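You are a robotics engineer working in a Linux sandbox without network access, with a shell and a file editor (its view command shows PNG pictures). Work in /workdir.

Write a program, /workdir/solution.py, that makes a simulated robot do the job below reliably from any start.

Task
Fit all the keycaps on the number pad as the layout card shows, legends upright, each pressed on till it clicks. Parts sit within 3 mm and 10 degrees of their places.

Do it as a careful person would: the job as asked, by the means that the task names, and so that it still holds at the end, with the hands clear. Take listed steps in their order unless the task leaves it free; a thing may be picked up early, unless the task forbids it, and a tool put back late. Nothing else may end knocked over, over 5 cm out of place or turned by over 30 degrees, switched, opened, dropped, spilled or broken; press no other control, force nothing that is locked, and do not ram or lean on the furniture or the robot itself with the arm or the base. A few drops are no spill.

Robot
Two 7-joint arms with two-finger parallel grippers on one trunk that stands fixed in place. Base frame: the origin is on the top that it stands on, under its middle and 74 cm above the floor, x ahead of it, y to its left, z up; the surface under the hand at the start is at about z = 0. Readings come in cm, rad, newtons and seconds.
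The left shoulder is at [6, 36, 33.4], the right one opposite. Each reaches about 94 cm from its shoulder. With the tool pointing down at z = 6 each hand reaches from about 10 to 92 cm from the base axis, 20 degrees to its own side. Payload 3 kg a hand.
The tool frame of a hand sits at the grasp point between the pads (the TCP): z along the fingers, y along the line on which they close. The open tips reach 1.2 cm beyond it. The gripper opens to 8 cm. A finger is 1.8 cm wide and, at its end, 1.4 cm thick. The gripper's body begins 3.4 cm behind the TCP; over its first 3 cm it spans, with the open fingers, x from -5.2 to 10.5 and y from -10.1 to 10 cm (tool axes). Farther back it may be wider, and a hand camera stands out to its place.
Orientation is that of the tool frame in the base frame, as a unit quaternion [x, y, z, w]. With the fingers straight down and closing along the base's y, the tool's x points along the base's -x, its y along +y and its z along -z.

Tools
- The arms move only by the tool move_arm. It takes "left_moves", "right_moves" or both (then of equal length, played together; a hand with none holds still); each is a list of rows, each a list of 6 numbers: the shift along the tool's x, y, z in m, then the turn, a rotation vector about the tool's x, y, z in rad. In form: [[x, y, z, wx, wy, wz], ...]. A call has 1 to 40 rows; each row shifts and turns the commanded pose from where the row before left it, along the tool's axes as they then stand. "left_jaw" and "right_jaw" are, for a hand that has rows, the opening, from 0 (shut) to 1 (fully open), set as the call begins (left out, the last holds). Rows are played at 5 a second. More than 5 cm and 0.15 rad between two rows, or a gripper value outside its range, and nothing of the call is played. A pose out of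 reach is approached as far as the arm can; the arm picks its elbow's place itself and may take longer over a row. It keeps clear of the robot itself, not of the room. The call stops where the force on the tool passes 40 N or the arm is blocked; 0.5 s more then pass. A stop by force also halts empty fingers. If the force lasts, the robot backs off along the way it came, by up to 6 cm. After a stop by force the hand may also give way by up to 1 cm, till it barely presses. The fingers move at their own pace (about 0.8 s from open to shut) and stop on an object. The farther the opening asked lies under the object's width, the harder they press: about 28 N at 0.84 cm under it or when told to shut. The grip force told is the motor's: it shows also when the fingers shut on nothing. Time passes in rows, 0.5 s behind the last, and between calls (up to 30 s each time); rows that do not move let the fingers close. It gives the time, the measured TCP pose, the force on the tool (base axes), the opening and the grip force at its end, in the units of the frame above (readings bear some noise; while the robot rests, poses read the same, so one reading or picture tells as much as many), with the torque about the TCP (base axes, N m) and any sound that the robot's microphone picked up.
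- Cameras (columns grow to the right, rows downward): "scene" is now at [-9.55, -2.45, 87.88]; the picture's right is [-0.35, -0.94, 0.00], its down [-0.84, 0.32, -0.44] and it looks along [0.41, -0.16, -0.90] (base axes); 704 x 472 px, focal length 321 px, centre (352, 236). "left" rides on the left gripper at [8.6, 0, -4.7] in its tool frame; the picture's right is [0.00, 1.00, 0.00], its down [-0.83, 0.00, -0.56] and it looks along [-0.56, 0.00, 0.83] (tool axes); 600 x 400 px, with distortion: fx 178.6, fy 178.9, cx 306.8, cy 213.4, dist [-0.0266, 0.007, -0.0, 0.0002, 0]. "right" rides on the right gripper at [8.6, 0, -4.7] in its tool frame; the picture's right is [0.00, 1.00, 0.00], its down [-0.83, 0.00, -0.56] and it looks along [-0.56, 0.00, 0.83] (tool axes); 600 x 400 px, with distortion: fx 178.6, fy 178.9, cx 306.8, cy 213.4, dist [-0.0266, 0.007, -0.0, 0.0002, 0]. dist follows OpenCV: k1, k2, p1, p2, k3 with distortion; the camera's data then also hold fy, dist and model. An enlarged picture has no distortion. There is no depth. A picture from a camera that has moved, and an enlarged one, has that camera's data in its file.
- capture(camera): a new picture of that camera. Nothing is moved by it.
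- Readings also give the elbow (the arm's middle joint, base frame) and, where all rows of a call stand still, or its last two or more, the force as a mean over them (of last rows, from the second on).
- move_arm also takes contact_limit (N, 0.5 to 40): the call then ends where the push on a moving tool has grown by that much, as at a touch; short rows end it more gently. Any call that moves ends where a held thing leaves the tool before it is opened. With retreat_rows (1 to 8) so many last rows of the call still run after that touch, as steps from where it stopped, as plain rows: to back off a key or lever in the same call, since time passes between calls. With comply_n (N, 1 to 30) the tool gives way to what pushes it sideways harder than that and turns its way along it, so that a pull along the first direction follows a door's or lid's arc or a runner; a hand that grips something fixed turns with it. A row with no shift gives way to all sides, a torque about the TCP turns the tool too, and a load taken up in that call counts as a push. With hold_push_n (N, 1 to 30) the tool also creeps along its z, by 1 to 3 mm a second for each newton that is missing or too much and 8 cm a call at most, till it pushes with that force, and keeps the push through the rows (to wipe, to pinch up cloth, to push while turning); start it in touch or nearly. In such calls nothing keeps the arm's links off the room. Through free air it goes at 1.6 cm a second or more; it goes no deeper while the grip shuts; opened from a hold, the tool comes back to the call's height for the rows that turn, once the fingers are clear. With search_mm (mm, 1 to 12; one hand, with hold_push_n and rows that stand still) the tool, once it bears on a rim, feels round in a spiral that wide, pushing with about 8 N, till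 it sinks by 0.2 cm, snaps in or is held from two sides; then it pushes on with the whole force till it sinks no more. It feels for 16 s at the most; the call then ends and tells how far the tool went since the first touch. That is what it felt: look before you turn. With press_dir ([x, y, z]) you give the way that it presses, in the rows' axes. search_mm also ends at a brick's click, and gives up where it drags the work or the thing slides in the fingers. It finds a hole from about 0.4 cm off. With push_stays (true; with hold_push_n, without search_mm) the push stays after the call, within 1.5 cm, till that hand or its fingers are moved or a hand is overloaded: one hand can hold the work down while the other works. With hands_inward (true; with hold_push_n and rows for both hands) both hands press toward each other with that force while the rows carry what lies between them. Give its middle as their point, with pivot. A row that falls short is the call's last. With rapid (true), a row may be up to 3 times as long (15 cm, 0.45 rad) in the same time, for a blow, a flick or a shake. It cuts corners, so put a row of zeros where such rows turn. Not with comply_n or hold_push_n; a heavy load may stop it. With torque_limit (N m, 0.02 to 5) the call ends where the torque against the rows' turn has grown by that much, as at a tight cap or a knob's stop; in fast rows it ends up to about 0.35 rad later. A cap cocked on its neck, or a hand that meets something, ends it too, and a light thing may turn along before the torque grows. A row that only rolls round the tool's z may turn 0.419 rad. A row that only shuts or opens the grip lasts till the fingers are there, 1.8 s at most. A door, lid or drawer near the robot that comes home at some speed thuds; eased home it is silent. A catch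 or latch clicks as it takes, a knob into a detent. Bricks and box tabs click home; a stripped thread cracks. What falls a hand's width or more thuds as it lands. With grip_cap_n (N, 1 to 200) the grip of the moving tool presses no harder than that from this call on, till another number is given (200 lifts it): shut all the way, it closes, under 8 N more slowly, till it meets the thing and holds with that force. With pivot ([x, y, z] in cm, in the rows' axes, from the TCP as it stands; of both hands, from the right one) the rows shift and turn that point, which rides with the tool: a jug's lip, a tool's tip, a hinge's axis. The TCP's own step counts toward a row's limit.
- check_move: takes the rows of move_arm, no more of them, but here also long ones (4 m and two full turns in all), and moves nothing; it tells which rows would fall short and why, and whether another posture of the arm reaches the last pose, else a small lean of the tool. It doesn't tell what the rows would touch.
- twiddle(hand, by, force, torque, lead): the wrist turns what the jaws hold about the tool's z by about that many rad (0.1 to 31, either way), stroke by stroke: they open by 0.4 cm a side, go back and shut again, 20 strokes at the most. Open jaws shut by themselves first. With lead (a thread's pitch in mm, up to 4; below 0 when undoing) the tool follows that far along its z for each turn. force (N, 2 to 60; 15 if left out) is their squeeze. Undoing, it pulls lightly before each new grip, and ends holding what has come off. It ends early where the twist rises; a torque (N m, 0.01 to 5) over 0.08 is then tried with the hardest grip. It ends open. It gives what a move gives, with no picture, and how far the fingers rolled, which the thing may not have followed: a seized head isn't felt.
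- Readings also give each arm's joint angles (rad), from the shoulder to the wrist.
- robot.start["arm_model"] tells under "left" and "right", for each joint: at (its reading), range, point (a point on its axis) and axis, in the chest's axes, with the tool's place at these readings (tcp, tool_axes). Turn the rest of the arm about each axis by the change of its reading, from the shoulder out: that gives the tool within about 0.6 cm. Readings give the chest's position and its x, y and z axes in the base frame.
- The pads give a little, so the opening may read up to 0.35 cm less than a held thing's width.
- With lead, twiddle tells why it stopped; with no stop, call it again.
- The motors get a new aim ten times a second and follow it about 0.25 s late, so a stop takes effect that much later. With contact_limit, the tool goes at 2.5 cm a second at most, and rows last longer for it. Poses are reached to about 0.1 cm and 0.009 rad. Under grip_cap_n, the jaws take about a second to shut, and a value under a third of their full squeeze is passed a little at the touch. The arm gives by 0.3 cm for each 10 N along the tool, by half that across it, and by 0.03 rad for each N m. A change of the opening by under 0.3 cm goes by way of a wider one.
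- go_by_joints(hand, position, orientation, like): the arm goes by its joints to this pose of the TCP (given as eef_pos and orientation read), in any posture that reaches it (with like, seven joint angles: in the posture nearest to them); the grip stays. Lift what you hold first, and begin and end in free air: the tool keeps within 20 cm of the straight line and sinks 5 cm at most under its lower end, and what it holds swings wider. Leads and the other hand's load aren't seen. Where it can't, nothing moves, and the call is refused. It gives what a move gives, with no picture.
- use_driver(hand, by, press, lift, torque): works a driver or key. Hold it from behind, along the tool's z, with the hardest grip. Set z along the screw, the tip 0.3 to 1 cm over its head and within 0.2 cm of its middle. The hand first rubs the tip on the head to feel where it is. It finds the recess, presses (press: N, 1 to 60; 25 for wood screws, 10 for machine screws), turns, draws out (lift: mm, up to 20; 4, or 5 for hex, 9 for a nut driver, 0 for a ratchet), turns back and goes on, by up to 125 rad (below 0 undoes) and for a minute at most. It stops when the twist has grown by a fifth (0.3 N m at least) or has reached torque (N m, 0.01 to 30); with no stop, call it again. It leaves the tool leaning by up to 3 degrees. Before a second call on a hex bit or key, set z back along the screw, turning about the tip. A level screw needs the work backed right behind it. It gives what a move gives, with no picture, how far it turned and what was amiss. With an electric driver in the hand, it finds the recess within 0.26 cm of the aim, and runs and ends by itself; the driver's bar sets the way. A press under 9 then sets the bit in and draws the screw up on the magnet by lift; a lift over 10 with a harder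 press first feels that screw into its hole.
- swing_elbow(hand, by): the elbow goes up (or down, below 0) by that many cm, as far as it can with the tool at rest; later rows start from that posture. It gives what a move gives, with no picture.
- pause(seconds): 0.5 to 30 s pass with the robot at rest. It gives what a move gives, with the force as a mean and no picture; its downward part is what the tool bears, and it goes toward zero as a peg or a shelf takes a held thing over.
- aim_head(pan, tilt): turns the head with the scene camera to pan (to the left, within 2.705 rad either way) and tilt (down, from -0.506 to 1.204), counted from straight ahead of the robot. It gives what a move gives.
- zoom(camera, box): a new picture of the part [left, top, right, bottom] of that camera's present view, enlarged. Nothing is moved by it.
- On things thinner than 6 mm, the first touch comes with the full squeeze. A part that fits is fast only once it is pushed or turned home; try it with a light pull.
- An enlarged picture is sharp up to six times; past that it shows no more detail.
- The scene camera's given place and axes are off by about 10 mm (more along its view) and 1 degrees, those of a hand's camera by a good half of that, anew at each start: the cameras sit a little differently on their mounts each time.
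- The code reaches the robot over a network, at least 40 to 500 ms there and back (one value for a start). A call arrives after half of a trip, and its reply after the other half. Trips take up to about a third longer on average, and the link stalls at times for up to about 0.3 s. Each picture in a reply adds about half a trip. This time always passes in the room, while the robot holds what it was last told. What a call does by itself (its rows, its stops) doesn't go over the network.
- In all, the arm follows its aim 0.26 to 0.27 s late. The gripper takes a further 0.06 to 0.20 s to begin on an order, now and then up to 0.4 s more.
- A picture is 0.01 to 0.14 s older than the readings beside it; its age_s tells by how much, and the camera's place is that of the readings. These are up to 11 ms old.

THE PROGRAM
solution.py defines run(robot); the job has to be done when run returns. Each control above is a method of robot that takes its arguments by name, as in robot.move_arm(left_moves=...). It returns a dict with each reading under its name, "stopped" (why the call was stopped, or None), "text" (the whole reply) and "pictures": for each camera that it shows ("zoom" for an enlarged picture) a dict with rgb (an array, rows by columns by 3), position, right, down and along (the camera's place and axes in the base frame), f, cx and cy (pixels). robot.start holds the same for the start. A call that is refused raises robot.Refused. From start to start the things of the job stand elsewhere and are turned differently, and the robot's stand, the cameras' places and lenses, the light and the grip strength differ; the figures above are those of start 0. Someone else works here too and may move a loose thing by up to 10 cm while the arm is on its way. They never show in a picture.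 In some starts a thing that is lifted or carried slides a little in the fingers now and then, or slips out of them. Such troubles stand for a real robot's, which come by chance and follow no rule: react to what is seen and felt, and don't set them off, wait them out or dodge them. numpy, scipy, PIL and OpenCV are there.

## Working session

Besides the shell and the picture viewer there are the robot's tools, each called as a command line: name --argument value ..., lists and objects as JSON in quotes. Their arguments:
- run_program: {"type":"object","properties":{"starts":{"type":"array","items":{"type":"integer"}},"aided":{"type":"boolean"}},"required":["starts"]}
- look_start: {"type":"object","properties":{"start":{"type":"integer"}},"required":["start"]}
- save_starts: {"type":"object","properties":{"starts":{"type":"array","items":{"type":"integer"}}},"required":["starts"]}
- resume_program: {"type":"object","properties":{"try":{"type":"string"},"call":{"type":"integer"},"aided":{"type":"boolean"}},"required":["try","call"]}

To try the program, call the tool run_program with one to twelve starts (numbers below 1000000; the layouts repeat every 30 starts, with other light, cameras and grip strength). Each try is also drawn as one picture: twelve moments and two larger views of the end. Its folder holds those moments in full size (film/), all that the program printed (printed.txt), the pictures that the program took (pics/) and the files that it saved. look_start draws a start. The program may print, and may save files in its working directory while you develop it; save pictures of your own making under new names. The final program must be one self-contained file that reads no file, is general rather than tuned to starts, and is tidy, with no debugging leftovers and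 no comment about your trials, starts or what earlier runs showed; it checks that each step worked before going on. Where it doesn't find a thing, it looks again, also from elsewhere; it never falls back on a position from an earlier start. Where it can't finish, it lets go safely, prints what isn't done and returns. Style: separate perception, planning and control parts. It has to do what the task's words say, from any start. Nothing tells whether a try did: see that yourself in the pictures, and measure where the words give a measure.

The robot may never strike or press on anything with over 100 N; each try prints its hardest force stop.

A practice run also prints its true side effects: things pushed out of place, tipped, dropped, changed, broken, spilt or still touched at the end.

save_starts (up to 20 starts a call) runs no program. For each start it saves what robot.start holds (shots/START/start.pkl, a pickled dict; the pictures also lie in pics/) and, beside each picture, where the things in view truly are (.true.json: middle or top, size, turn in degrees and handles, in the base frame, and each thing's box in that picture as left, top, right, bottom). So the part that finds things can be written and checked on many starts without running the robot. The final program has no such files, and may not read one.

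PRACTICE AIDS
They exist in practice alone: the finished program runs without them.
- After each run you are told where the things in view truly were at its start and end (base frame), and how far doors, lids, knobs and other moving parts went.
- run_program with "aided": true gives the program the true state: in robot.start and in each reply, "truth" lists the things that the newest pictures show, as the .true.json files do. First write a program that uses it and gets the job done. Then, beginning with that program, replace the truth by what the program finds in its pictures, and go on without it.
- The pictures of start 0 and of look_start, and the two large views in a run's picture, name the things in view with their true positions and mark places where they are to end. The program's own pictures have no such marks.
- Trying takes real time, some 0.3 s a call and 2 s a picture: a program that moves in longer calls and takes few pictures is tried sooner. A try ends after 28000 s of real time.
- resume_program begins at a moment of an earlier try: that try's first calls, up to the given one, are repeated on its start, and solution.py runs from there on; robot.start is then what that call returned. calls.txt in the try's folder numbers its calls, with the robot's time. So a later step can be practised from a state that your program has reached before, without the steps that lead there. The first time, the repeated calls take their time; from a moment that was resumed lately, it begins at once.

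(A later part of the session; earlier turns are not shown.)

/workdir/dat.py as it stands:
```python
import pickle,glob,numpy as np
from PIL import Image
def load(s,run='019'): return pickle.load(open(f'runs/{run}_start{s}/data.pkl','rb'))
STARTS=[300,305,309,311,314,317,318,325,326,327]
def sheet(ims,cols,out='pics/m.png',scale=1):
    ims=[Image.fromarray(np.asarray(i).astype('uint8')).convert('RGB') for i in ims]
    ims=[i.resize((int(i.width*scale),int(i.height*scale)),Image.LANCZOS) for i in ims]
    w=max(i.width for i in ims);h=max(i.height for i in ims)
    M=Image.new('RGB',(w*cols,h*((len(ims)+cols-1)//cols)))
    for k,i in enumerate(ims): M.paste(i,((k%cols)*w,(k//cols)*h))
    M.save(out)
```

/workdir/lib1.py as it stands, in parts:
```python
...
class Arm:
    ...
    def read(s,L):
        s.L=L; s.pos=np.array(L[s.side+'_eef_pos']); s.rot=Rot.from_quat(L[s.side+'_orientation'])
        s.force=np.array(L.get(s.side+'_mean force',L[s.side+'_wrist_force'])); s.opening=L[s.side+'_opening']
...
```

View /workdir/pics/m.png

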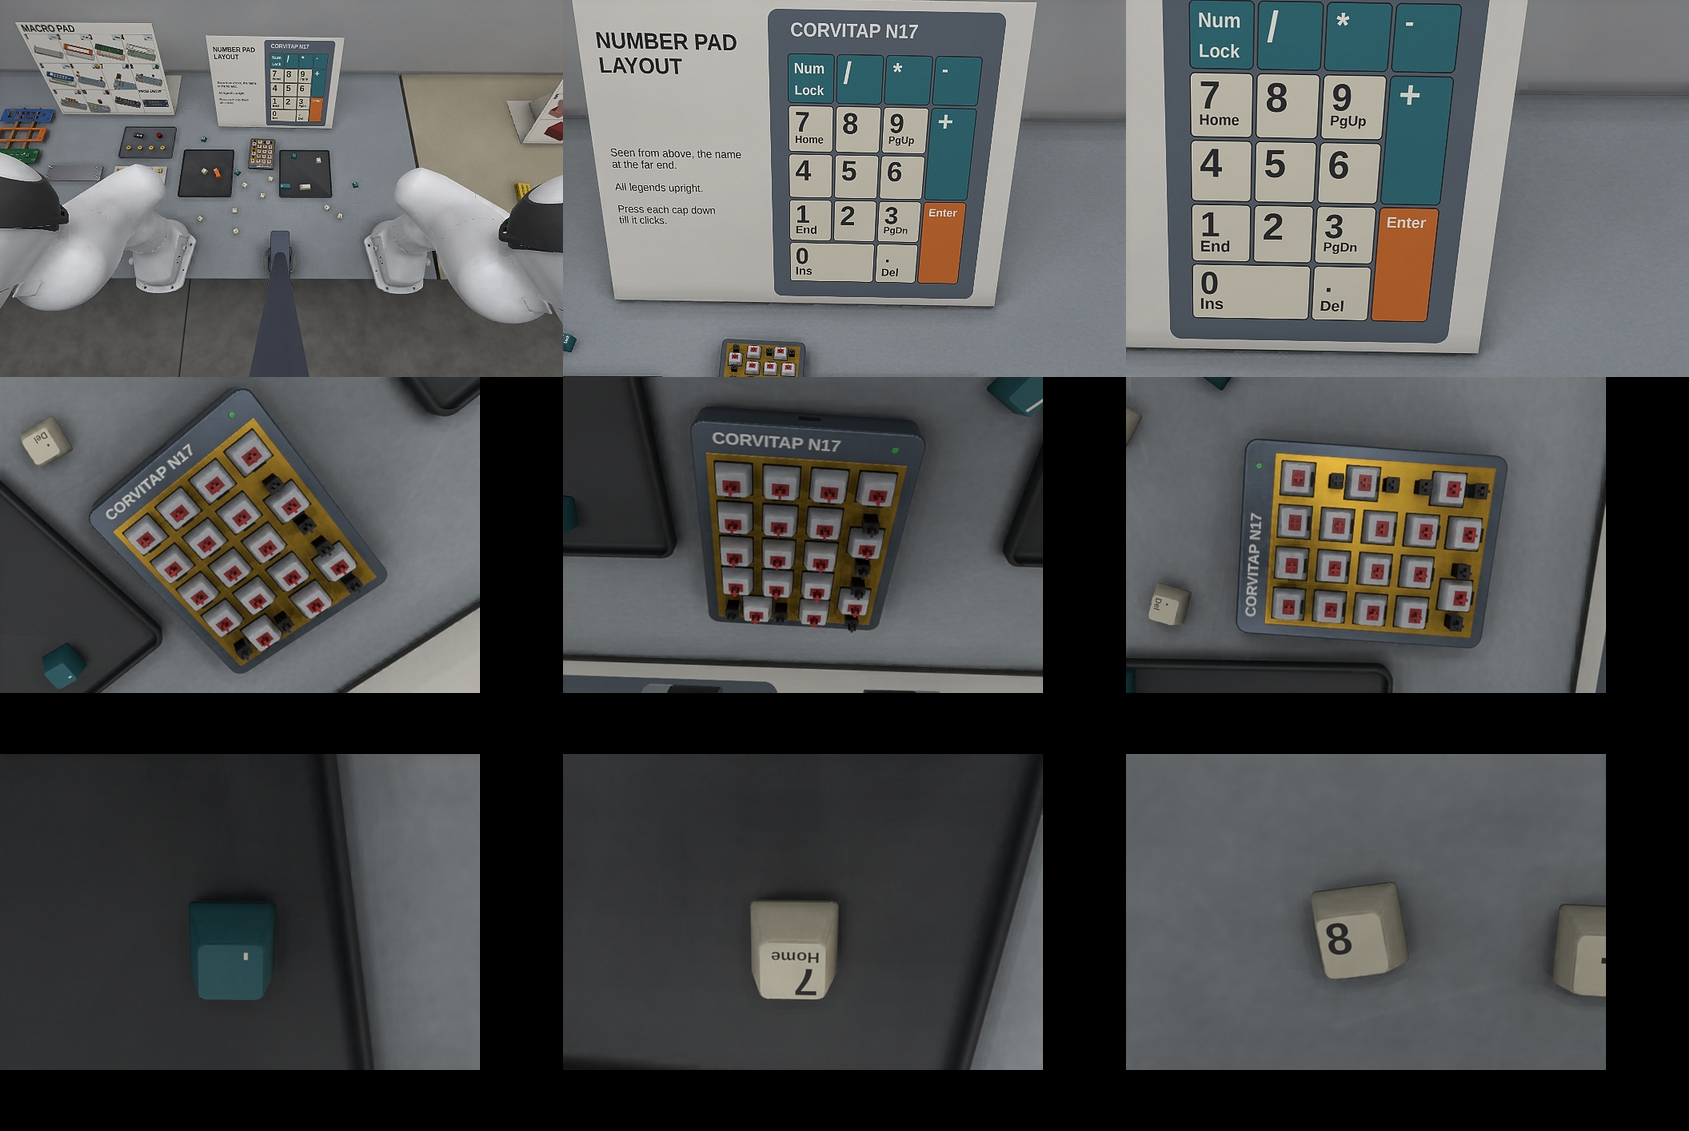

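```bash
cd /workdir; cat > v2.py <<'E'
from dat import *
import cv2
def proj(pic,P):
    d=np.atleast_2d(P)-pic['position']; z=d@pic['along']
    return np.c_[d@pic['right']/z*pic['f']+pic['cx'],d@pic['down']/z*pic['f']+pic['cy']]
ims=[]
for s in STARTS:
    D,T=load(s)
    print(s,'scene',np.median(D[2][2]['rgb'][:200].reshape(-1,3),0),np.median(D[12][2]['rgb'][200:,:300].reshape(-1,3),0),np.median(D[11][2]['rgb'][350:].reshape(-1,3),0),[ (t[:7],np.median(p['rgb'].reshape(-1,3),0).astype(int).tolist()) for t,r,p in D if t.startswith('cap')])
    ims+=[p['rgb'][60:340,160:440] for t,r,p in D if t.startswith('cap')][:4]
sheet(ims,10,scale=.6)
E
python3 v2.py
```

```text
300 scene [126. 139. 148.] [106. 117. 122.] [68. 74. 79.] [('cap num', [93, 105, 111]), ('cap plu', [52, 59, 63]), ('cap fiv', [82, 92, 97]), ('cap num', [103, 117, 128]), ('cap fiv', [93, 105, 115]), ('cap six', [69, 77, 80])]
305 scene [125. 130. 135.] [124. 129. 135.] [122. 128. 133.] [('cap min', [45, 46, 48]), ('cap sev', [52, 52, 54]), ('cap eig', [92, 96, 98]), ('cap sla', [69, 73, 74]), ('cap min', [53, 56, 56]), ('cap nin', [82, 86, 87])]
309 scene [ 83.  98. 112.] [ 89. 105. 120.] [ 78.  91. 102.] [('cap sla', [68, 74, 81]), ('cap sev', [49, 53, 58]), ('cap eig', [48, 52, 58]), ('cap sla', [69, 70, 73]), ('cap six', [41, 40, 42]), ('cap ent', [69, 68, 71])]
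311 scene [107. 117. 122.] [ 99. 108. 111.] [ 92. 101. 104.] [('cap sev', [46, 45, 46]), ('cap fou', [45, 44, 45]), ('cap one', [64, 65, 66]), ('cap sla', [65, 72, 74]), ('cap fiv', [44, 48, 50]), ('cap one', [71, 79, 81])]
314 scene [139. 142. 141.] [140. 143. 142.] [142. 145. 143.] [('cap num', [79, 82, 82]), ('cap sta', [91, 94, 94]), ('cap sev', [51, 52, 51]), ('cap num', [70, 70, 68]), ('cap fiv', [48, 47, 44]), ('cap one', [44, 43, 41])]
317 scene [119. 129. 133.] [122. 133. 137.] [123. 133. 137.] [('cap sev', [50, 53, 54]), ('cap plu', [75, 81, 84]), ('cap plu', [81, 85, 87]), ('cap fiv', [63, 66, 66]), ('cap ent', [48, 48, 46])]
318 scene [104. 106. 106.] [110. 112. 113.] [105. 108. 108.] [('cap sta', [40, 42, 42]), ('cap sev', [47, 48, 49]), ('cap plu', [64, 67, 68]), ('cap one', [90, 83, 79]), ('cap thr', [98, 91, 86]), ('cap ent', [51, 45, 41])]
325 scene [143. 152. 153.] [128. 137. 140.] [131. 140. 143.] [('cap sta', [84, 93, 94]), ('cap eig', [86, 95, 96]), ('cap two', [47, 52, 52]), ('cap num', [49, 51, 50]), ('cap sta', [81, 86, 85]), ('cap eig', [86, 90, 89])]
326 scene [143. 149. 146.] [150. 158. 155.] [150. 157. 155.] [('cap sta', [57, 59, 57]), ('cap sev', [55, 55, 53]), ('cap eig', [113, 116, 112]), ('cap sla', [55, 57, 53]), ('cap eig', [92, 96, 91]), ('cap nin', [101, 105, 99])]
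327 scene [103. 105. 104.] [104. 106. 105.] [104. 105. 104.] [('cap sla', [43, 43, 41]), ('cap eig', [74, 73, 71]), ('cap nin', [63, 63, 61]), ('cap sla', [49, 48, 46]), ('cap eig', [74, 73, 70]), ('cap fiv', [79, 78, 75])]
```

View /workdir/pics/m.png

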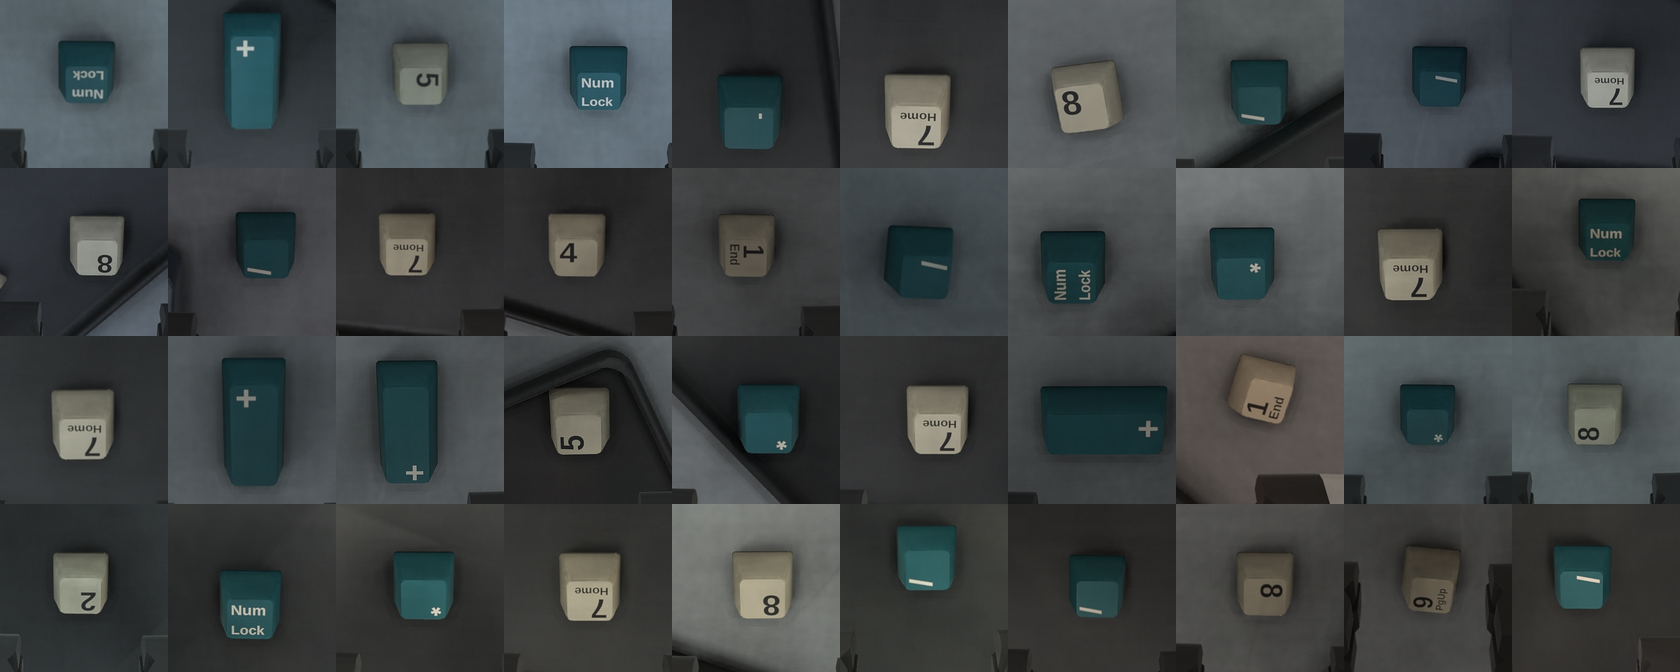

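```bash
mkdir -p /workdir/src; cd /workdir; cat > v3.py <<'E'
from dat import *
import cv2
from scipy.spatial.transform import Rotation as Rot
def proj(pic,P):
    d=P-pic['position']; z=d@pic['along']
    return np.stack([d@pic['right']/z*pic['f']+pic['cx'],d@pic['down']/z*pic['f']+pic['cy']],-1)
ims=[]
for s in STARTS:
    D,T=load(s); p=D[0][2]
    X,Y=np.meshgrid(np.arange(70,-2,-.25),np.arange(70,-60,-.25),indexing='ij')
    uv=proj(p,np.stack([X,Y,0*X],-1)).astype('f4')
    ims.append(cv2.remap(p['rgb'],uv[...,0],uv[...,1],cv2.INTER_LINEAR))
sheet(ims,3,scale=1)
E
python3 v3.py
```

```text
(no output)
```

View /workdir/pics/m.png

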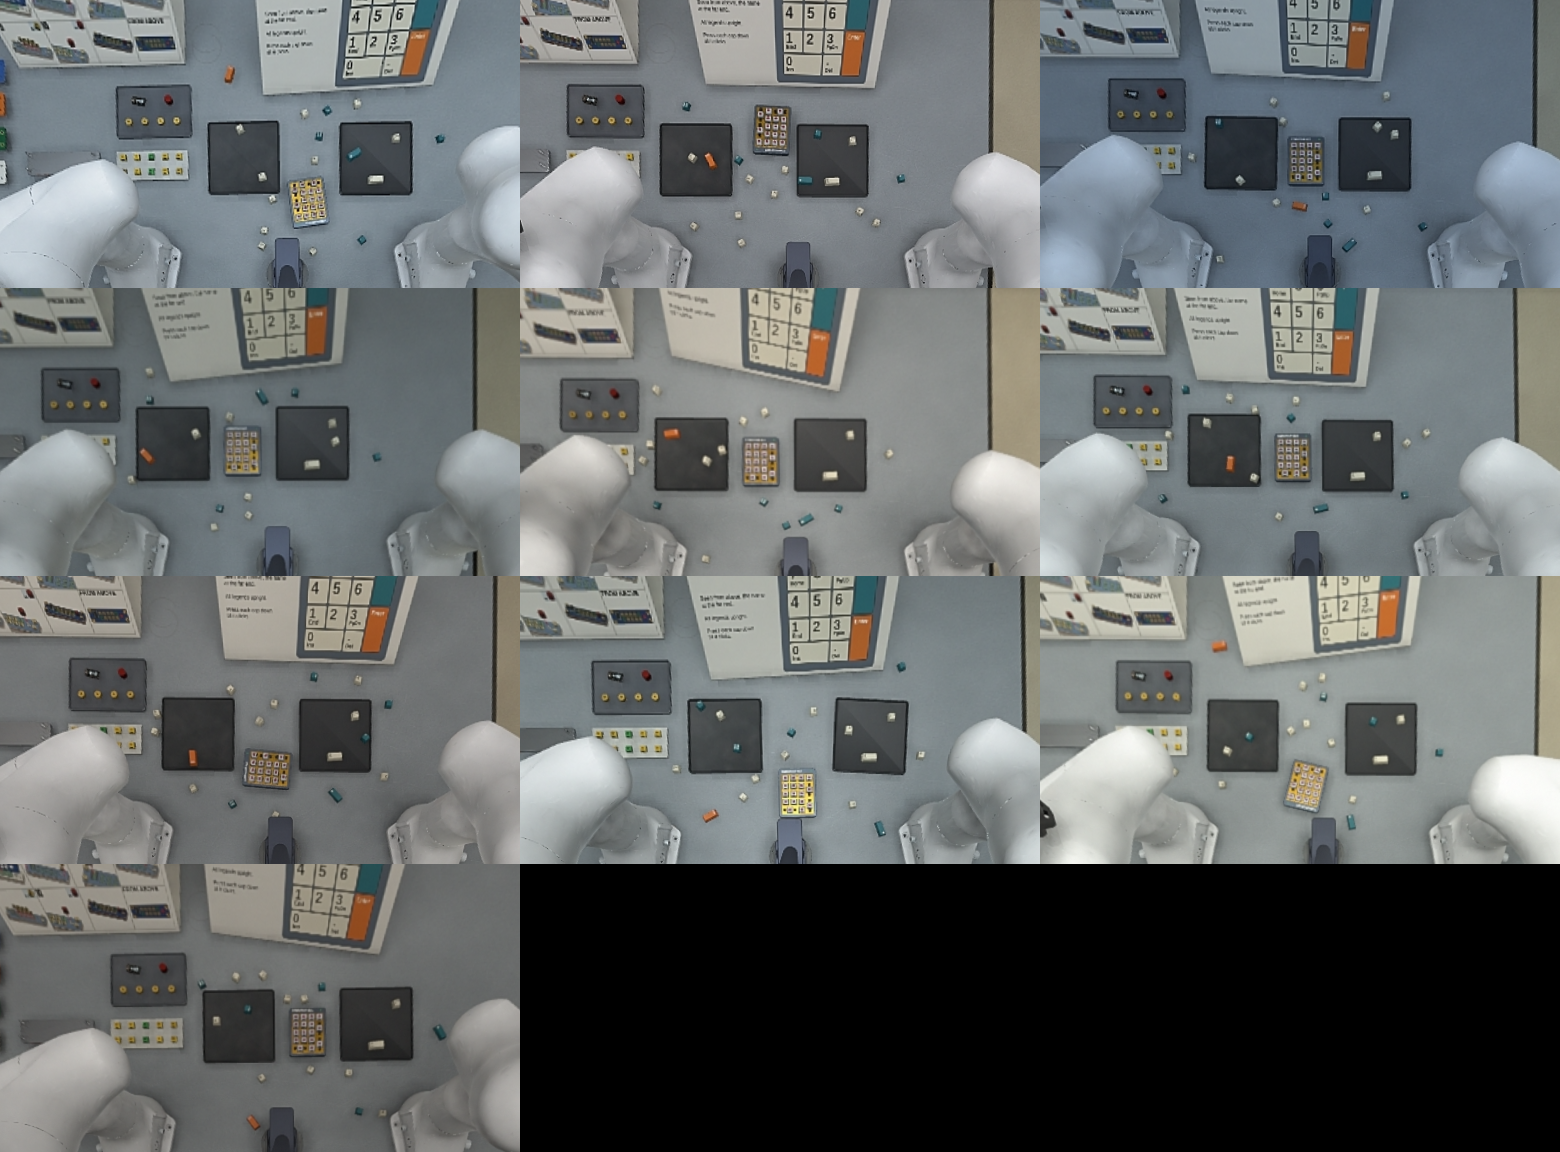

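```bash
cd /workdir; cat > src/p0.py <<'E'
"""Fit the keycaps on the number pad as the layout card shows.

Lengths are in cm and angles in degrees, in the robot's base frame, unless a name says otherwise.
"""
from dataclasses import dataclass, replace

import cv2
import numpy as np
from scipy.optimize import least_squares, linear_sum_assignment
from scipy.spatial.transform import Rotation

# ======================================================================================
# The parts
# ======================================================================================

KEY_PITCH = 1.905
# Each key's first column and row, width and height on the pad's grid of 4 by 5.
GRID = ([(c, r, 1, 1) for r in range(4) for c in range(3)]
        + [(3, 0, 1, 1), (3, 1, 1, 2), (3, 3, 1, 2), (0, 4, 2, 1), (2, 4, 1, 1)])
# Each key's middle in the pad's frame: x to the right, y toward the name.
KEY_XY = KEY_PITCH * np.array([(c + w / 2 - 2, 2.5 - r - h / 2) for c, r, w, h in GRID])
KEYS = range(len(GRID))
CAP_BASE, CAP_TOP, CAP_HEIGHT = 1.8, 1.3, 1.15
TRAY_FLOOR = 0.4


def spin(yaw):
    return Rotation.from_euler('z', yaw, degrees=True)


def wrap(angle, period=360):
    return (angle + period / 2) % period - period / 2

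E
cat > src/p1.py <<'E'

# ======================================================================================
# Perception
# ======================================================================================

class View:
    """A picture with its pinhole camera; `error` corrects the camera's stated mounting."""

    def __init__(self, picture, error=None):
        self.picture = picture
        self.rgb = np.asarray(picture['rgb'])[..., :3]
        self.centre = np.array([picture['cx'], picture['cy']], float)
        self.correct(np.zeros(7) if error is None else error)
        self._tints = None

    def correct(self, error):
        """error: shift and turn (rad) in the camera's axes, then the focal length's share."""
        axes = np.array([self.picture[k] for k in ('right', 'down', 'along')], float).T
        self.position = np.array(self.picture['position']) + axes @ error[:3]
        self.axes = axes @ Rotation.from_rotvec(error[3:6]).as_matrix()
        self.f = self.picture['f'] * (1 + error[6])
        return self

    def project(self, points):
        local = (np.asarray(points) - self.position) @ self.axes
        return local[..., :2] / np.maximum(local[..., 2:], 0.1) * self.f + self.centre

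    def locate(self, pixels, z):
        """Where the pixels' rays meet the level z."""
        flat = (np.asarray(pixels, float) - self.centre) / self.f
        rays = np.concatenate([flat, np.ones_like(flat[..., :1])], -1) @ self.axes.T
        return self.position + rays * (z - self.position[2]) / np.minimum(rays[..., 2:], -0.02)

    def scale(self, point):
        """Pixels to the cm at a point."""
        return self.f / np.linalg.norm(point - self.position)

    def shows(self, points, border=2):
        pixels = self.project(points)
        return np.all((pixels > border) & (pixels < np.array(self.rgb.shape[1::-1]) - border), -1)

    def sample(self, image, points):
        pixels = self.project(points).astype(np.float32)
        return cv2.remap(image, pixels[..., 0], pixels[..., 1], cv2.INTER_LINEAR)

    @property
    def tints(self):
        """Redness, blueness and brightness as logarithms, against the work top's grey."""
        if self._tints is None:
            log = np.log(cv2.GaussianBlur(self.rgb.astype(np.float32), (0, 0), 1.0) + 5)
            tints = np.dstack([log[..., 0] - log[..., 1], log[..., 2] - log[..., 1], log.mean(2)])
            rows, columns = np.mgrid[:tints.shape[0]:6, :tints.shape[1]:6]
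            ground = self.locate(np.dstack([columns, rows]), 0)
            on_top = (abs(ground[..., 0] - 25) < 21) & (abs(ground[..., 1]) < 42)
            grey = tints[::6, ::6][on_top] if on_top.sum() > 200 else tints.reshape(-1, 3)
            self._tints = tints - np.median(grey, 0).astype(np.float32)
        return self._tints

    def colours(self):
        """Masks of the three colours that the caps come in."""
        red, blue = self.tints[..., 0], self.tints[..., 1]
        return {'teal': red < -0.25,
                'orange': (red > 0.35) & (blue < -0.15),
                'cream': (red - blue > 0.11) & (red < 0.25) & (red > -0.05) & (blue > -0.5)}


def blobs(mask, least=8):
    """The outlines of a mask's patches."""
    outlines = cv2.findContours(mask.astype(np.uint8), cv2.RETR_CCOMP, cv2.CHAIN_APPROX_NONE)
    if not outlines[0]:
        return []
    return [o[:, 0] for o, link in zip(outlines[0], outlines[1][0])
            if link[3] < 0 and cv2.contourArea(o) >= least]


def middle(outline):
    moments = cv2.moments(cv2.convexHull(outline.astype(np.float32)))
    return np.array([moments['m10'], moments['m01']]) / max(moments['m00'], 1e-9)


def opened(mask, size):
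    return cv2.morphologyEx(mask.astype(np.uint8), cv2.MORPH_OPEN, np.ones((size, size), np.uint8))


def closed(mask, size):
    return cv2.morphologyEx(mask.astype(np.uint8), cv2.MORPH_CLOSE, np.ones((size, size), np.uint8))


# ---- the layout card -----------------------------------------------------------------

def find_chart(view):
    """The picture box round the card's chart of keys: the largest teal patch with orange."""
    colours = view.colours()
    best = None
    for outline in blobs(closed(colours['teal'] | colours['orange'], 5), 150):
        x, y, w, h = cv2.boundingRect(outline)
        teal, orange = (colours[c][y:y + h, x:x + w].sum() for c in ('teal', 'orange'))
        if 0.15 * teal < orange < 0.5 * teal and 0.8 < h / w < 1.7 and (best is None or teal > best[0]):
            best = teal, (x - 0.1 * w, y - 0.1 * h, x + 1.1 * w, y + 1.1 * h)
    return best and best[1]


def read_chart(view, tint_reference=None):
    """Each key's colour and its tile, squared up, from a close view of the chart; else None."""
    tiles = [(cv2.contourArea(cv2.convexHull(o)), middle(o), colour)
             for colour, mask in view.colours().items() for o in blobs(opened(mask, 3), 300)]
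    size = np.median([area for area, _, _ in tiles]) if tiles else 0
    tiles = [t for t in tiles if 0.5 * size < t[0] < 2.8 * size]
    if len(tiles) < len(GRID):
        return None
    seen = np.array([t[1] for t in tiles])
    grid = KEY_XY * [1, -1]
    guess = (grid - grid.mean(0)) / grid.std(0) * seen.std(0) + seen.mean(0)
    for _ in range(4):
        order = linear_sum_assignment(np.linalg.norm(guess[:, None] - seen, axis=2) ** 2)[1]
        warp = cv2.findHomography(grid, seen[order])[0]
        guess = cv2.perspectiveTransform(grid[None], warp)[0]
    if np.abs(guess - seen[order]).max() > 0.08 * np.sqrt(size):
        return None
    return warp, [tiles[i][2] for i in order], np.abs(guess - seen[order]).max()

E
cat > dev.py <<'E'
from dat import *
exec(open('src/p0.py').read()+open('src/p1.py').read())
E
cat > v4.py <<'E'
from dev import *
ims=[]
for s in STARTS:
    D,T=load(s); w=View(D[0][2]); box=find_chart(w); 
    v=View(D[13][2]); r=read_chart(v)
    print(s,np.round(box) if box else None, r and (''.join(c[0] for c in r[1]),r[2]))
    c=v.colours(); ims.append(np.dstack([c['orange'],c['teal'],c['cream']])*255)
sheet(ims,4,scale=.5)
E
python3 v4.py
```

```text
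300 [392.  89. 465. 174.] ('tttcccccccccttocc', np.float64(0.9806079901211433))
305 [330.  57. 418. 162.] ('tttcccccccccttocc', np.float64(1.0201864003820447))
309 [320.  66. 401. 163.] ('tttcccccccccttocc', np.float64(1.0775161852180304))
311 [316.  73. 392. 166.] ('tttcccccccccttocc', np.float64(0.9335333151601617))
314 [309.  70. 390. 176.] ('tttcccccccccttocc', np.float64(1.0528221421595276))
317 [306.  72. 390. 172.] ('tttcccccccccttocc', np.float64(0.963359853296538))
318 [369.  50. 462. 159.] ('tttcccccccccttocc', np.float64(1.1883316627745728))
325 [335.  81. 416. 175.] ('tttcccccccccttocc', np.float64(0.9906319676895805))
326 [340.  55. 422. 154.] ('tttcccccccccttocc', np.float64(1.0507682109264067))
327 [359.  51. 447. 162.] None
```

View /workdir/pics/m.png

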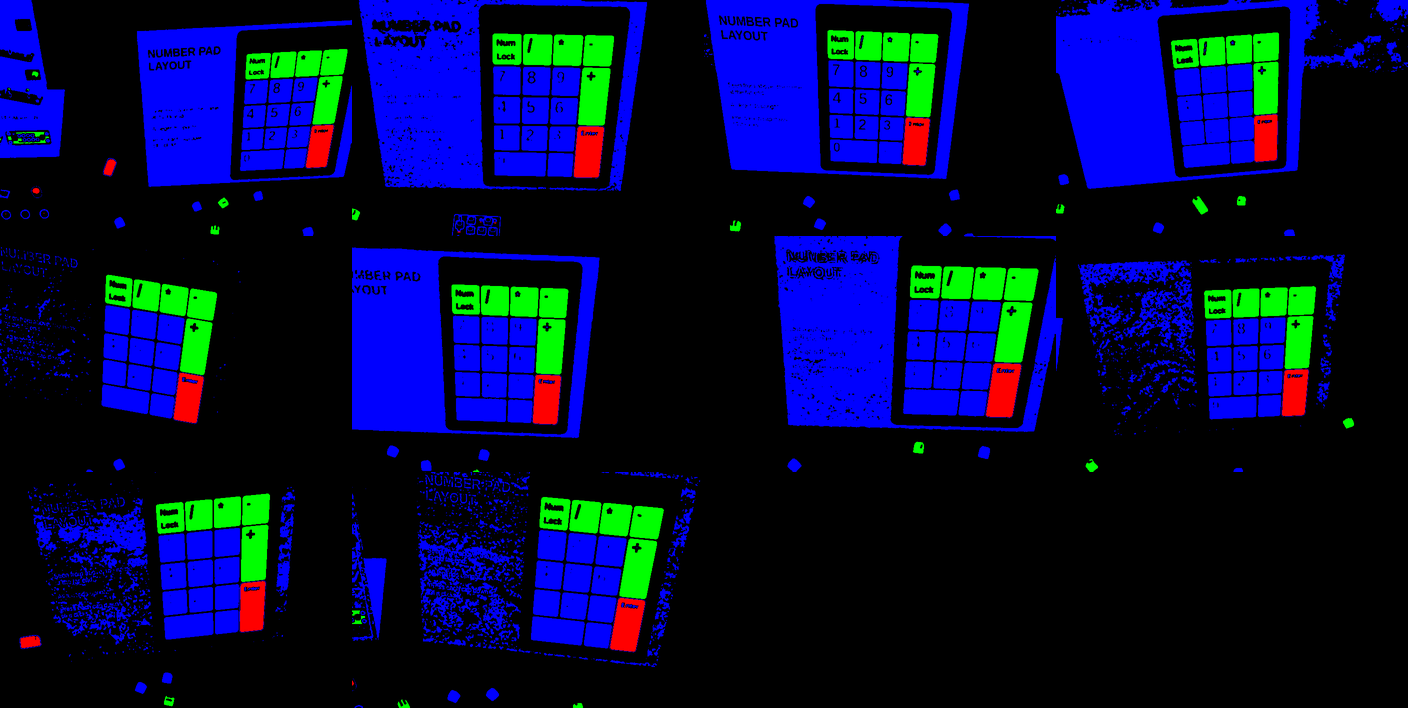

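```bash
cd /workdir; python3 - <<'E'
s=open('src/p1.py').read()
i=s.index('def read_chart')
s=s[:i]+'''def read_chart(view):
    """The look of every key, from a view that the chart fills; None if it can't be read."""
    box = find_chart(view)
    if box is None:
        return None
    light = view.tints[..., 2]
    inside = light > cv2.medianBlur(light, 5) - 0.04
    tiles = [(cv2.contourArea(cv2.convexHull(o)), middle(o), colour)
             for colour, mask in view.colours().items() for o in blobs(opened(mask & inside, 3), 300)]
    size = (box[2] - box[0]) * (box[3] - box[1]) / 36
    tiles = [t for t in tiles if 0.4 * size < t[0] < 2.8 * size
             and box[0] < t[1][0] < box[2] and box[1] < t[1][1] < box[3]]
    if len(tiles) < len(GRID):
        return None
    seen = np.array([t[1] for t in tiles])
    guess = (KEY_XY - KEY_XY.mean(0)) / KEY_XY.std(0) * [1, -1] * seen.std(0) + seen.mean(0)
    for _ in range(4):
        order = linear_sum_assignment(np.linalg.norm(guess[:, None] - seen, axis=2) ** 2)[1]
        warp = cv2.findHomography(KEY_XY, seen[order])[0]
        guess = cv2.perspectiveTransform(KEY_XY[None], warp)[0]
    if np.abs(guess - seen[order]).max() > 0.08 * np.sqrt(size):
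        return None
    return warp, [tiles[i][2] for i in order], np.abs(guess - seen[order]).max()


# ---- keycaps -------------------------------------------------------------------------

def cap_size(key):
    """A cap's extra length along its x and y, over that of a square one."""
    return KEY_PITCH * (np.array(GRID[key][2:]) - 1.0)


def rounded_square(side, extra, radius, z):
    angles = np.radians([q + a for q in (0, 90, 180, 270) for a in (1, 30, 60, 89)])
    arc = np.c_[np.cos(angles), np.sin(angles)]
    return np.c_[np.sign(arc) * ((side + extra) / 2 - radius) + radius * arc, np.full(len(arc), z)]


def cap_shape(extra):
    """Points whose hull is a cap, about the middle of its base."""
    return np.vstack([rounded_square(CAP_BASE, extra, 0.1, 0), rounded_square(CAP_TOP, extra, 0.2, CAP_HEIGHT)])


def outside(pixels, corners):
    """How far the pixels lie outside the corners' hull."""
    hull = corners[cv2.convexHull(corners.astype(np.float32), returnPoints=False)[:, 0]]
    edges = np.roll(hull, -1, 0) - hull
    normals = np.c_[edges[:, 1], -edges[:, 0]] / (np.linalg.norm(edges, axis=1)[:, None] + 1e-9)
    return (pixels @ normals.T - (hull * normals).sum(1)).max(1)


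def trace(view, outline):
    """A patch's outline anew, halfway between its own colour and that round it."""
    x, y, w, h = cv2.boundingRect(outline)
    pad = max(6, min(w, h) // 4)
    x0, y0 = max(x - pad, 0), max(y - pad, 0)
    tints = view.tints[y0:y + h + pad, x0:x + w + pad]
    patch = cv2.fillConvexPoly(np.zeros(tints.shape[:2], np.uint8), cv2.convexHull(outline - [x0, y0]), 1)
    near = cv2.dilate(patch, np.ones((pad, pad), np.uint8))
    if near.all():
        return outline, np.zeros(3), np.zeros(3)
    own, ground = np.median(tints[patch > 0], 0), np.median(tints[near == 0], 0)
    way = (own - ground)[:2]
    share = (tints[..., :2] - ground[:2]) @ way / (way @ way + 1e-6)
    core = cv2.erode(patch, np.ones((pad, pad), np.uint8))
    found = blobs(opened(((share > 0.5) & (near > 0)) | (core > 0), 3))
    return (max(found, key=cv2.contourArea) + [x0, y0] if found else outline), own, ground


def fit_outlines(sightings, place, start):
    """The numbers with which place(numbers) fills the outlines, and what is left over (cm)."""
    outlines = [o[::max(1, len(o) // 80)].astype(float) for _, o in sightings]
    scales = [view.scale(place(start).mean(0)) for view, _ in sightings]

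    def misfit(numbers):
        points = place(numbers[1:])
        return np.concatenate([outside(o, view.project(points)) / s - numbers[0]
                               for (view, _), o, s in zip(sightings, outlines, scales)] + [[2 * numbers[0]]])

    fit = least_squares(lambda d: misfit(np.r_[0, start] + d), np.zeros(len(start) + 1), loss='soft_l1',
                        f_scale=0.03, x_scale='jac', diff_step=None, max_nfev=25, ftol=1e-4)
    return start + fit.x[1:], np.abs(fit.fun).mean(), fit.x[0]

'''
open('src/p1.py','w').write(s)
E
cat > v5.py <<'E'
from dev import *
import time
ims=[];t0=time.time()
NAMES=['num lock','slash','star','seven','eight','nine','four','five','six','one','two','three','minus','plus','enter','zero','dot']
for s in STARTS:
    D,T=load(s)
    r=read_chart(View(D[13][2])); print(s,r and r[2])
    for tag,_,p in D:
        if not tag.startswith('cap'): continue
        t=T[tag[4:]]; k=NAMES.index(tag[4:-7]); v=View(p); c=np.array(t['centre']); z=t['foot_top_z'][0]
        col='teal' if k in(0,1,2,12,13) else 'orange' if k==14 else 'cream'
        B=[o for o in blobs(opened(v.colours()[col],3),500)]
        if not B: print('none'); continue
        o=min(B,key=lambda o:np.linalg.norm(middle(o)-v.project(c)))
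        o,own,gr=trace(v,o); S=cap_shape(cap_size(k))
        place=lambda q:spin(q[2]).apply(S)+[q[0],q[1],z]
        q,e,g=fit_outlines([(v,o)],place,np.r_[v.locate(middle(o),z+.5)[:2],t['yaw']+8])
        print(' ',tag,(q-[*c[:2],t['yaw']]).round(2),round(e,3),round(g,3),own.round(2),gr.round(2))
        im=v.rgb.copy(); im[o[:,1],o[:,0]]=(255,0,0)
        for u in v.project(place(q)): cv2.circle(im,tuple(np.round(u).astype(int)),1,(0,255,0),-1)
        m=middle(o).astype(int); ims.append(im[max(m[1]-85,0):m[1]+85,m[0]-85:m[0]+85])
print(time.time()-t0)
sheet(ims[:40],8,scale=1.2)
E
python3 v5.py
```

```text
300 0.7399203285026772
  cap num lock keycap [-0.01  0.17 -0.08] 0.01 -0.067 [-0.44  0.04 -0.63] [-0.    0.   -0.09]
  cap plus keycap [-0.07  0.14 -0.89] 0.019 -0.06 [-0.54  0.04  0.19] [-0.   -0.   -0.08]
  cap five keycap [-0.02  0.08 -0.04] 0.009 -0.049 [ 0.07 -0.14  0.06] [ 0.   -0.   -0.05]
  cap num lock keycap [-0.38 -0.04  0.06] 0.006 -0.045 [-0.5   0.04 -0.71] [-0.    0.   -0.08]
  cap five keycap [-0.36 -0.12 -0.23] 0.009 -0.034 [ 0.07 -0.13  0.06] [ 0.   -0.01 -0.04]
  cap six keycap [-0.08  0.18 -0.86] 0.099 0.026 [ 0.06 -0.14  0.11] [ 0.   -0.01 -0.2 ]
305 1.1878462952450661
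  cap minus keycap [-0.49 -1.19 -0.99] 0.014 0.125 [-0.51  0.04 -0.05] [ 0.01 -0.   -0.05]
  cap seven keycap [-0.12 -1.22 -1.14] 0.013 0.15 [ 0.04 -0.13  0.76] [ 0.   -0.01  0.06]
  cap eight keycap [ 0.42 -0.65 -1.09] 0.01 0.1 [ 0.06 -0.13  0.08] [ 0.   -0.   -0.04]
  cap slash keycap [0.43 0.45 0.58] 0.009 -0.028 [-0.51  0.04 -0.43] [-0.01  0.    0.  ]
  cap minus keycap [0.25 0.56 0.56] 0.007 -0.021 [-0.51  0.04 -0.07] [ 0.01 -0.   -0.05]
  cap nine keycap [0.15 0.54 0.1 ] 0.008 -0.011 [ 0.07 -0.14  0.07] [ 0.  -0.  -0.1]
309 0.8435379769530016
  cap slash keycap [ 0.29 -0.04 -1.09] 0.009 -0.101 [-0.56  0.04 -0.63] [-0.    0.   -0.02]
  cap seven keycap [ 0.35 -0.03 -0.56] 0.011 -0.06 [ 0.05 -0.14  0.67] [ 0.   -0.   -0.08]
  cap eight keycap [ 0.32  0.12 -0.61] 0.014 -0.064 [ 0.05 -0.14  0.69] [ 0.   -0.   -0.16]
  cap slash keycap [-0.4   0.08  0.23] 0.014 -0.017 [-0.62  0.04 -0.61] [-0.01  0.   -0.05]
  cap six keycap [-0.25  0.3  -0.15] 0.008 0.042 [ 0.05 -0.12  0.94] [ 0.   -0.01 -0.08]
  cap enter keycap [-0.35  0.12 -0.08] 0.008 -0.001 [ 0.64 -0.73 -0.31] [ 0.02 -0.   -0.04]
311 0.6887069751880972
  cap seven keycap [-0.4  -0.11 -0.66] 0.01 -0.026 [ 0.05 -0.14  0.67] [-0.    0.01  0.04]
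  cap four keycap [-0.34 -0.22 -1.17] 0.01 -0.021 [ 0.05 -0.15  0.7 ] [-0.    0.   -0.02]
  cap one keycap [-0.05 -0.39 -0.84] 0.008 -0.039 [ 0.07 -0.14  0.08] [ 0.   -0.01 -0.09]
  cap slash keycap [0.16 0.71 0.15] 0.01 0.086 [-0.57  0.04 -0.7 ] [-0.01  0.   -0.07]
  cap five keycap [ 0.43 -0.03 -0.35] 0.013 0.128 [ 0.06 -0.13  0.89] [ 0.01 -0.    0.01]
  cap one keycap [ 0.22  0.62 -0.57] 0.011 0.106 [ 0.07 -0.14  0.06] [ 0.   -0.01 -0.05]
314 0.8788870635840453
  cap num lock keycap [ 0.33 -0.98 -0.05] 0.015 0.074 [-0.66  0.05 -0.72] [-0.    0.   -0.14]
  cap star keycap [ 0.45 -0.81  0.64] 0.013 0.077 [-0.6   0.05 -0.67] [-0.    0.   -0.14]
  cap seven keycap [-0.54 -0.77  0.27] 0.011 0.121 [ 0.04 -0.13  0.57] [ 0.   -0.01 -0.09]
  cap num lock keycap [-0.67 -0.43  0.09] 0.009 -0.086 [-0.65  0.05 -0.61] [-0.01  0.   -0.09]
  cap five keycap [-0.74  0.06  1.17] 0.014 -0.029 [ 0.06 -0.13  0.72] [ 0.01 -0.01 -0.33]
  cap one keycap [-0.65 -0.47 -0.27] 0.014 -0.027 [ 0.05 -0.12  0.86] [-0.   -0.   -0.11]
317 1.0988219107396446
  cap seven keycap [-0.06 -0.5   0.41] 0.008 0.08 [ 0.05 -0.13  0.7 ] [ 0.   -0.   -0.02]
  cap plus keycap [ 0.06 -0.39  0.19] 0.027 0.047 [-0.51  0.04 -0.53] [-0.    0.   -0.11]
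  cap plus keycap [0.47 0.41 0.59] 0.009 -0.012 [-0.55  0.04 -0.5 ] [-0.01  0.   -0.11]
  cap five keycap [0.62 0.09 0.83] 0.01 0.03 [ 0.06 -0.14  0.34] [ 0.04 -0.01 -0.61]
  cap enter keycap [0.56 0.25 0.92] 0.008 0.01 [ 0.61 -0.65  0.46] [ 0.02 -0.   -0.02]
318 1.0787055027754775
  cap star keycap [ 0.44  0.06 -0.22] 0.01 0.038 [-0.64  0.04  0.15] [-0.    0.   -0.22]
  cap seven keycap [ 0.4  -0.27  0.61] 0.01 0.069 [ 0.05 -0.13  0.82] [ 0.   -0.   -0.01]
  cap plus keycap [ 0.44 -0.04  0.22] 0.018 0.033 [-0.67  0.05 -0.54] [-0.01  0.   -0.11]
  cap one keycap [-0.62 -0.38 -0.2 ] 0.007 -0.035 [ 0.06 -0.14  0.1 ] [-0.   -0.   -0.02]
  cap three keycap [-0.3  -0.46 -0.35] 0.008 -0.027 [ 0.06 -0.14  0.05] [ 0.   -0.   -0.04]
  cap enter keycap [ 0.05 -0.73  0.36] 0.013 -0.047 [ 0.6  -0.64  0.49] [ 0.02 -0.   -0.05]
325 0.8625831113750166
  cap star keycap [ 0.05 -0.12 -0.89] 0.012 -0.088 [-0.48  0.04 -0.76] [-0.01  0.   -0.19]
  cap eight keycap [-0.07 -0.08 -0.47] 0.014 -0.076 [ 0.06 -0.14 -0.02] [ 0.  -0.  -0.1]
  cap two keycap [-0.1  -0.09 -0.26] 0.012 -0.049 [ 0.05 -0.13  0.76] [ 0.   -0.01 -0.16]
  cap num lock keycap [ 0.2   0.87 -0.24] 0.01 0.038 [-0.56  0.05  0.05] [ 0.01 -0.   -0.11]
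  cap star keycap [ 0.45  0.73 -0.35] 0.007 0.024 [-0.55  0.04 -0.71] [-0.01  0.   -0.13]
  cap eight keycap [-0.02  0.93 -0.54] 0.006 0.045 [ 0.07 -0.14 -0.03] [ 0.   -0.   -0.06]
326 0.9805445808778188
  cap star keycap [ 0.23 -0.06 -0.16] 0.006 0.019 [-0.63  0.05 -0.01] [-0.01  0.   -0.17]
  cap seven keycap [ 0.05 -0.2   0.03] 0.007 0.049 [ 0.04 -0.13  0.68] [ 0.   -0.   -0.02]
  cap eight keycap [ 0.16 -0.11  0.4 ] 0.008 0.029 [ 0.06 -0.13  0.04] [ 0.   -0.   -0.03]
  cap slash keycap [-0.27 -0.7   0.46] 0.005 -0.029 [-0.6   0.06  0.13] [-0.01  0.   -0.08]
  cap eight keycap [-0.54 -0.26  0.66] 0.008 -0.022 [ 0.06 -0.14  0.1 ] [-0.   -0.   -0.03]
  cap nine keycap [-0.57 -0.41  0.24] 0.006 -0.023 [ 0.06 -0.13  0.12] [-0.   -0.   -0.02]
327 0.9835724437983231
  cap slash keycap [ 0.08 -0.19 -1.17] 0.01 -0.052 [-0.51  0.05 -0.02] [ 0.   -0.    0.04]
  cap eight keycap [ 0.19 -0.07 -0.71] 0.011 -0.039 [ 0.07 -0.14  0.05] [ 0.   -0.   -0.12]
  cap nine keycap [ 0.07 -0.04 -0.7 ] 0.012 -0.047 [ 0.06 -0.14 -0.05] [-0.    0.   -0.01]
  cap slash keycap [ 0.41 -0.3  -0.36] 0.007 -0.044 [-0.55  0.05  0.11] [-0.   -0.    0.01]
  cap eight keycap [ 0.19 -0.5  -0.53] 0.011 -0.035 [ 0.07 -0.14  0.05] [ 0.   -0.   -0.09]
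  cap five keycap [ 0.35 -0.42 -0.5 ] 0.01 -0.037 [ 0.06 -0.14  0.09] [ 0.   -0.   -0.06]
4.596409797668457
```

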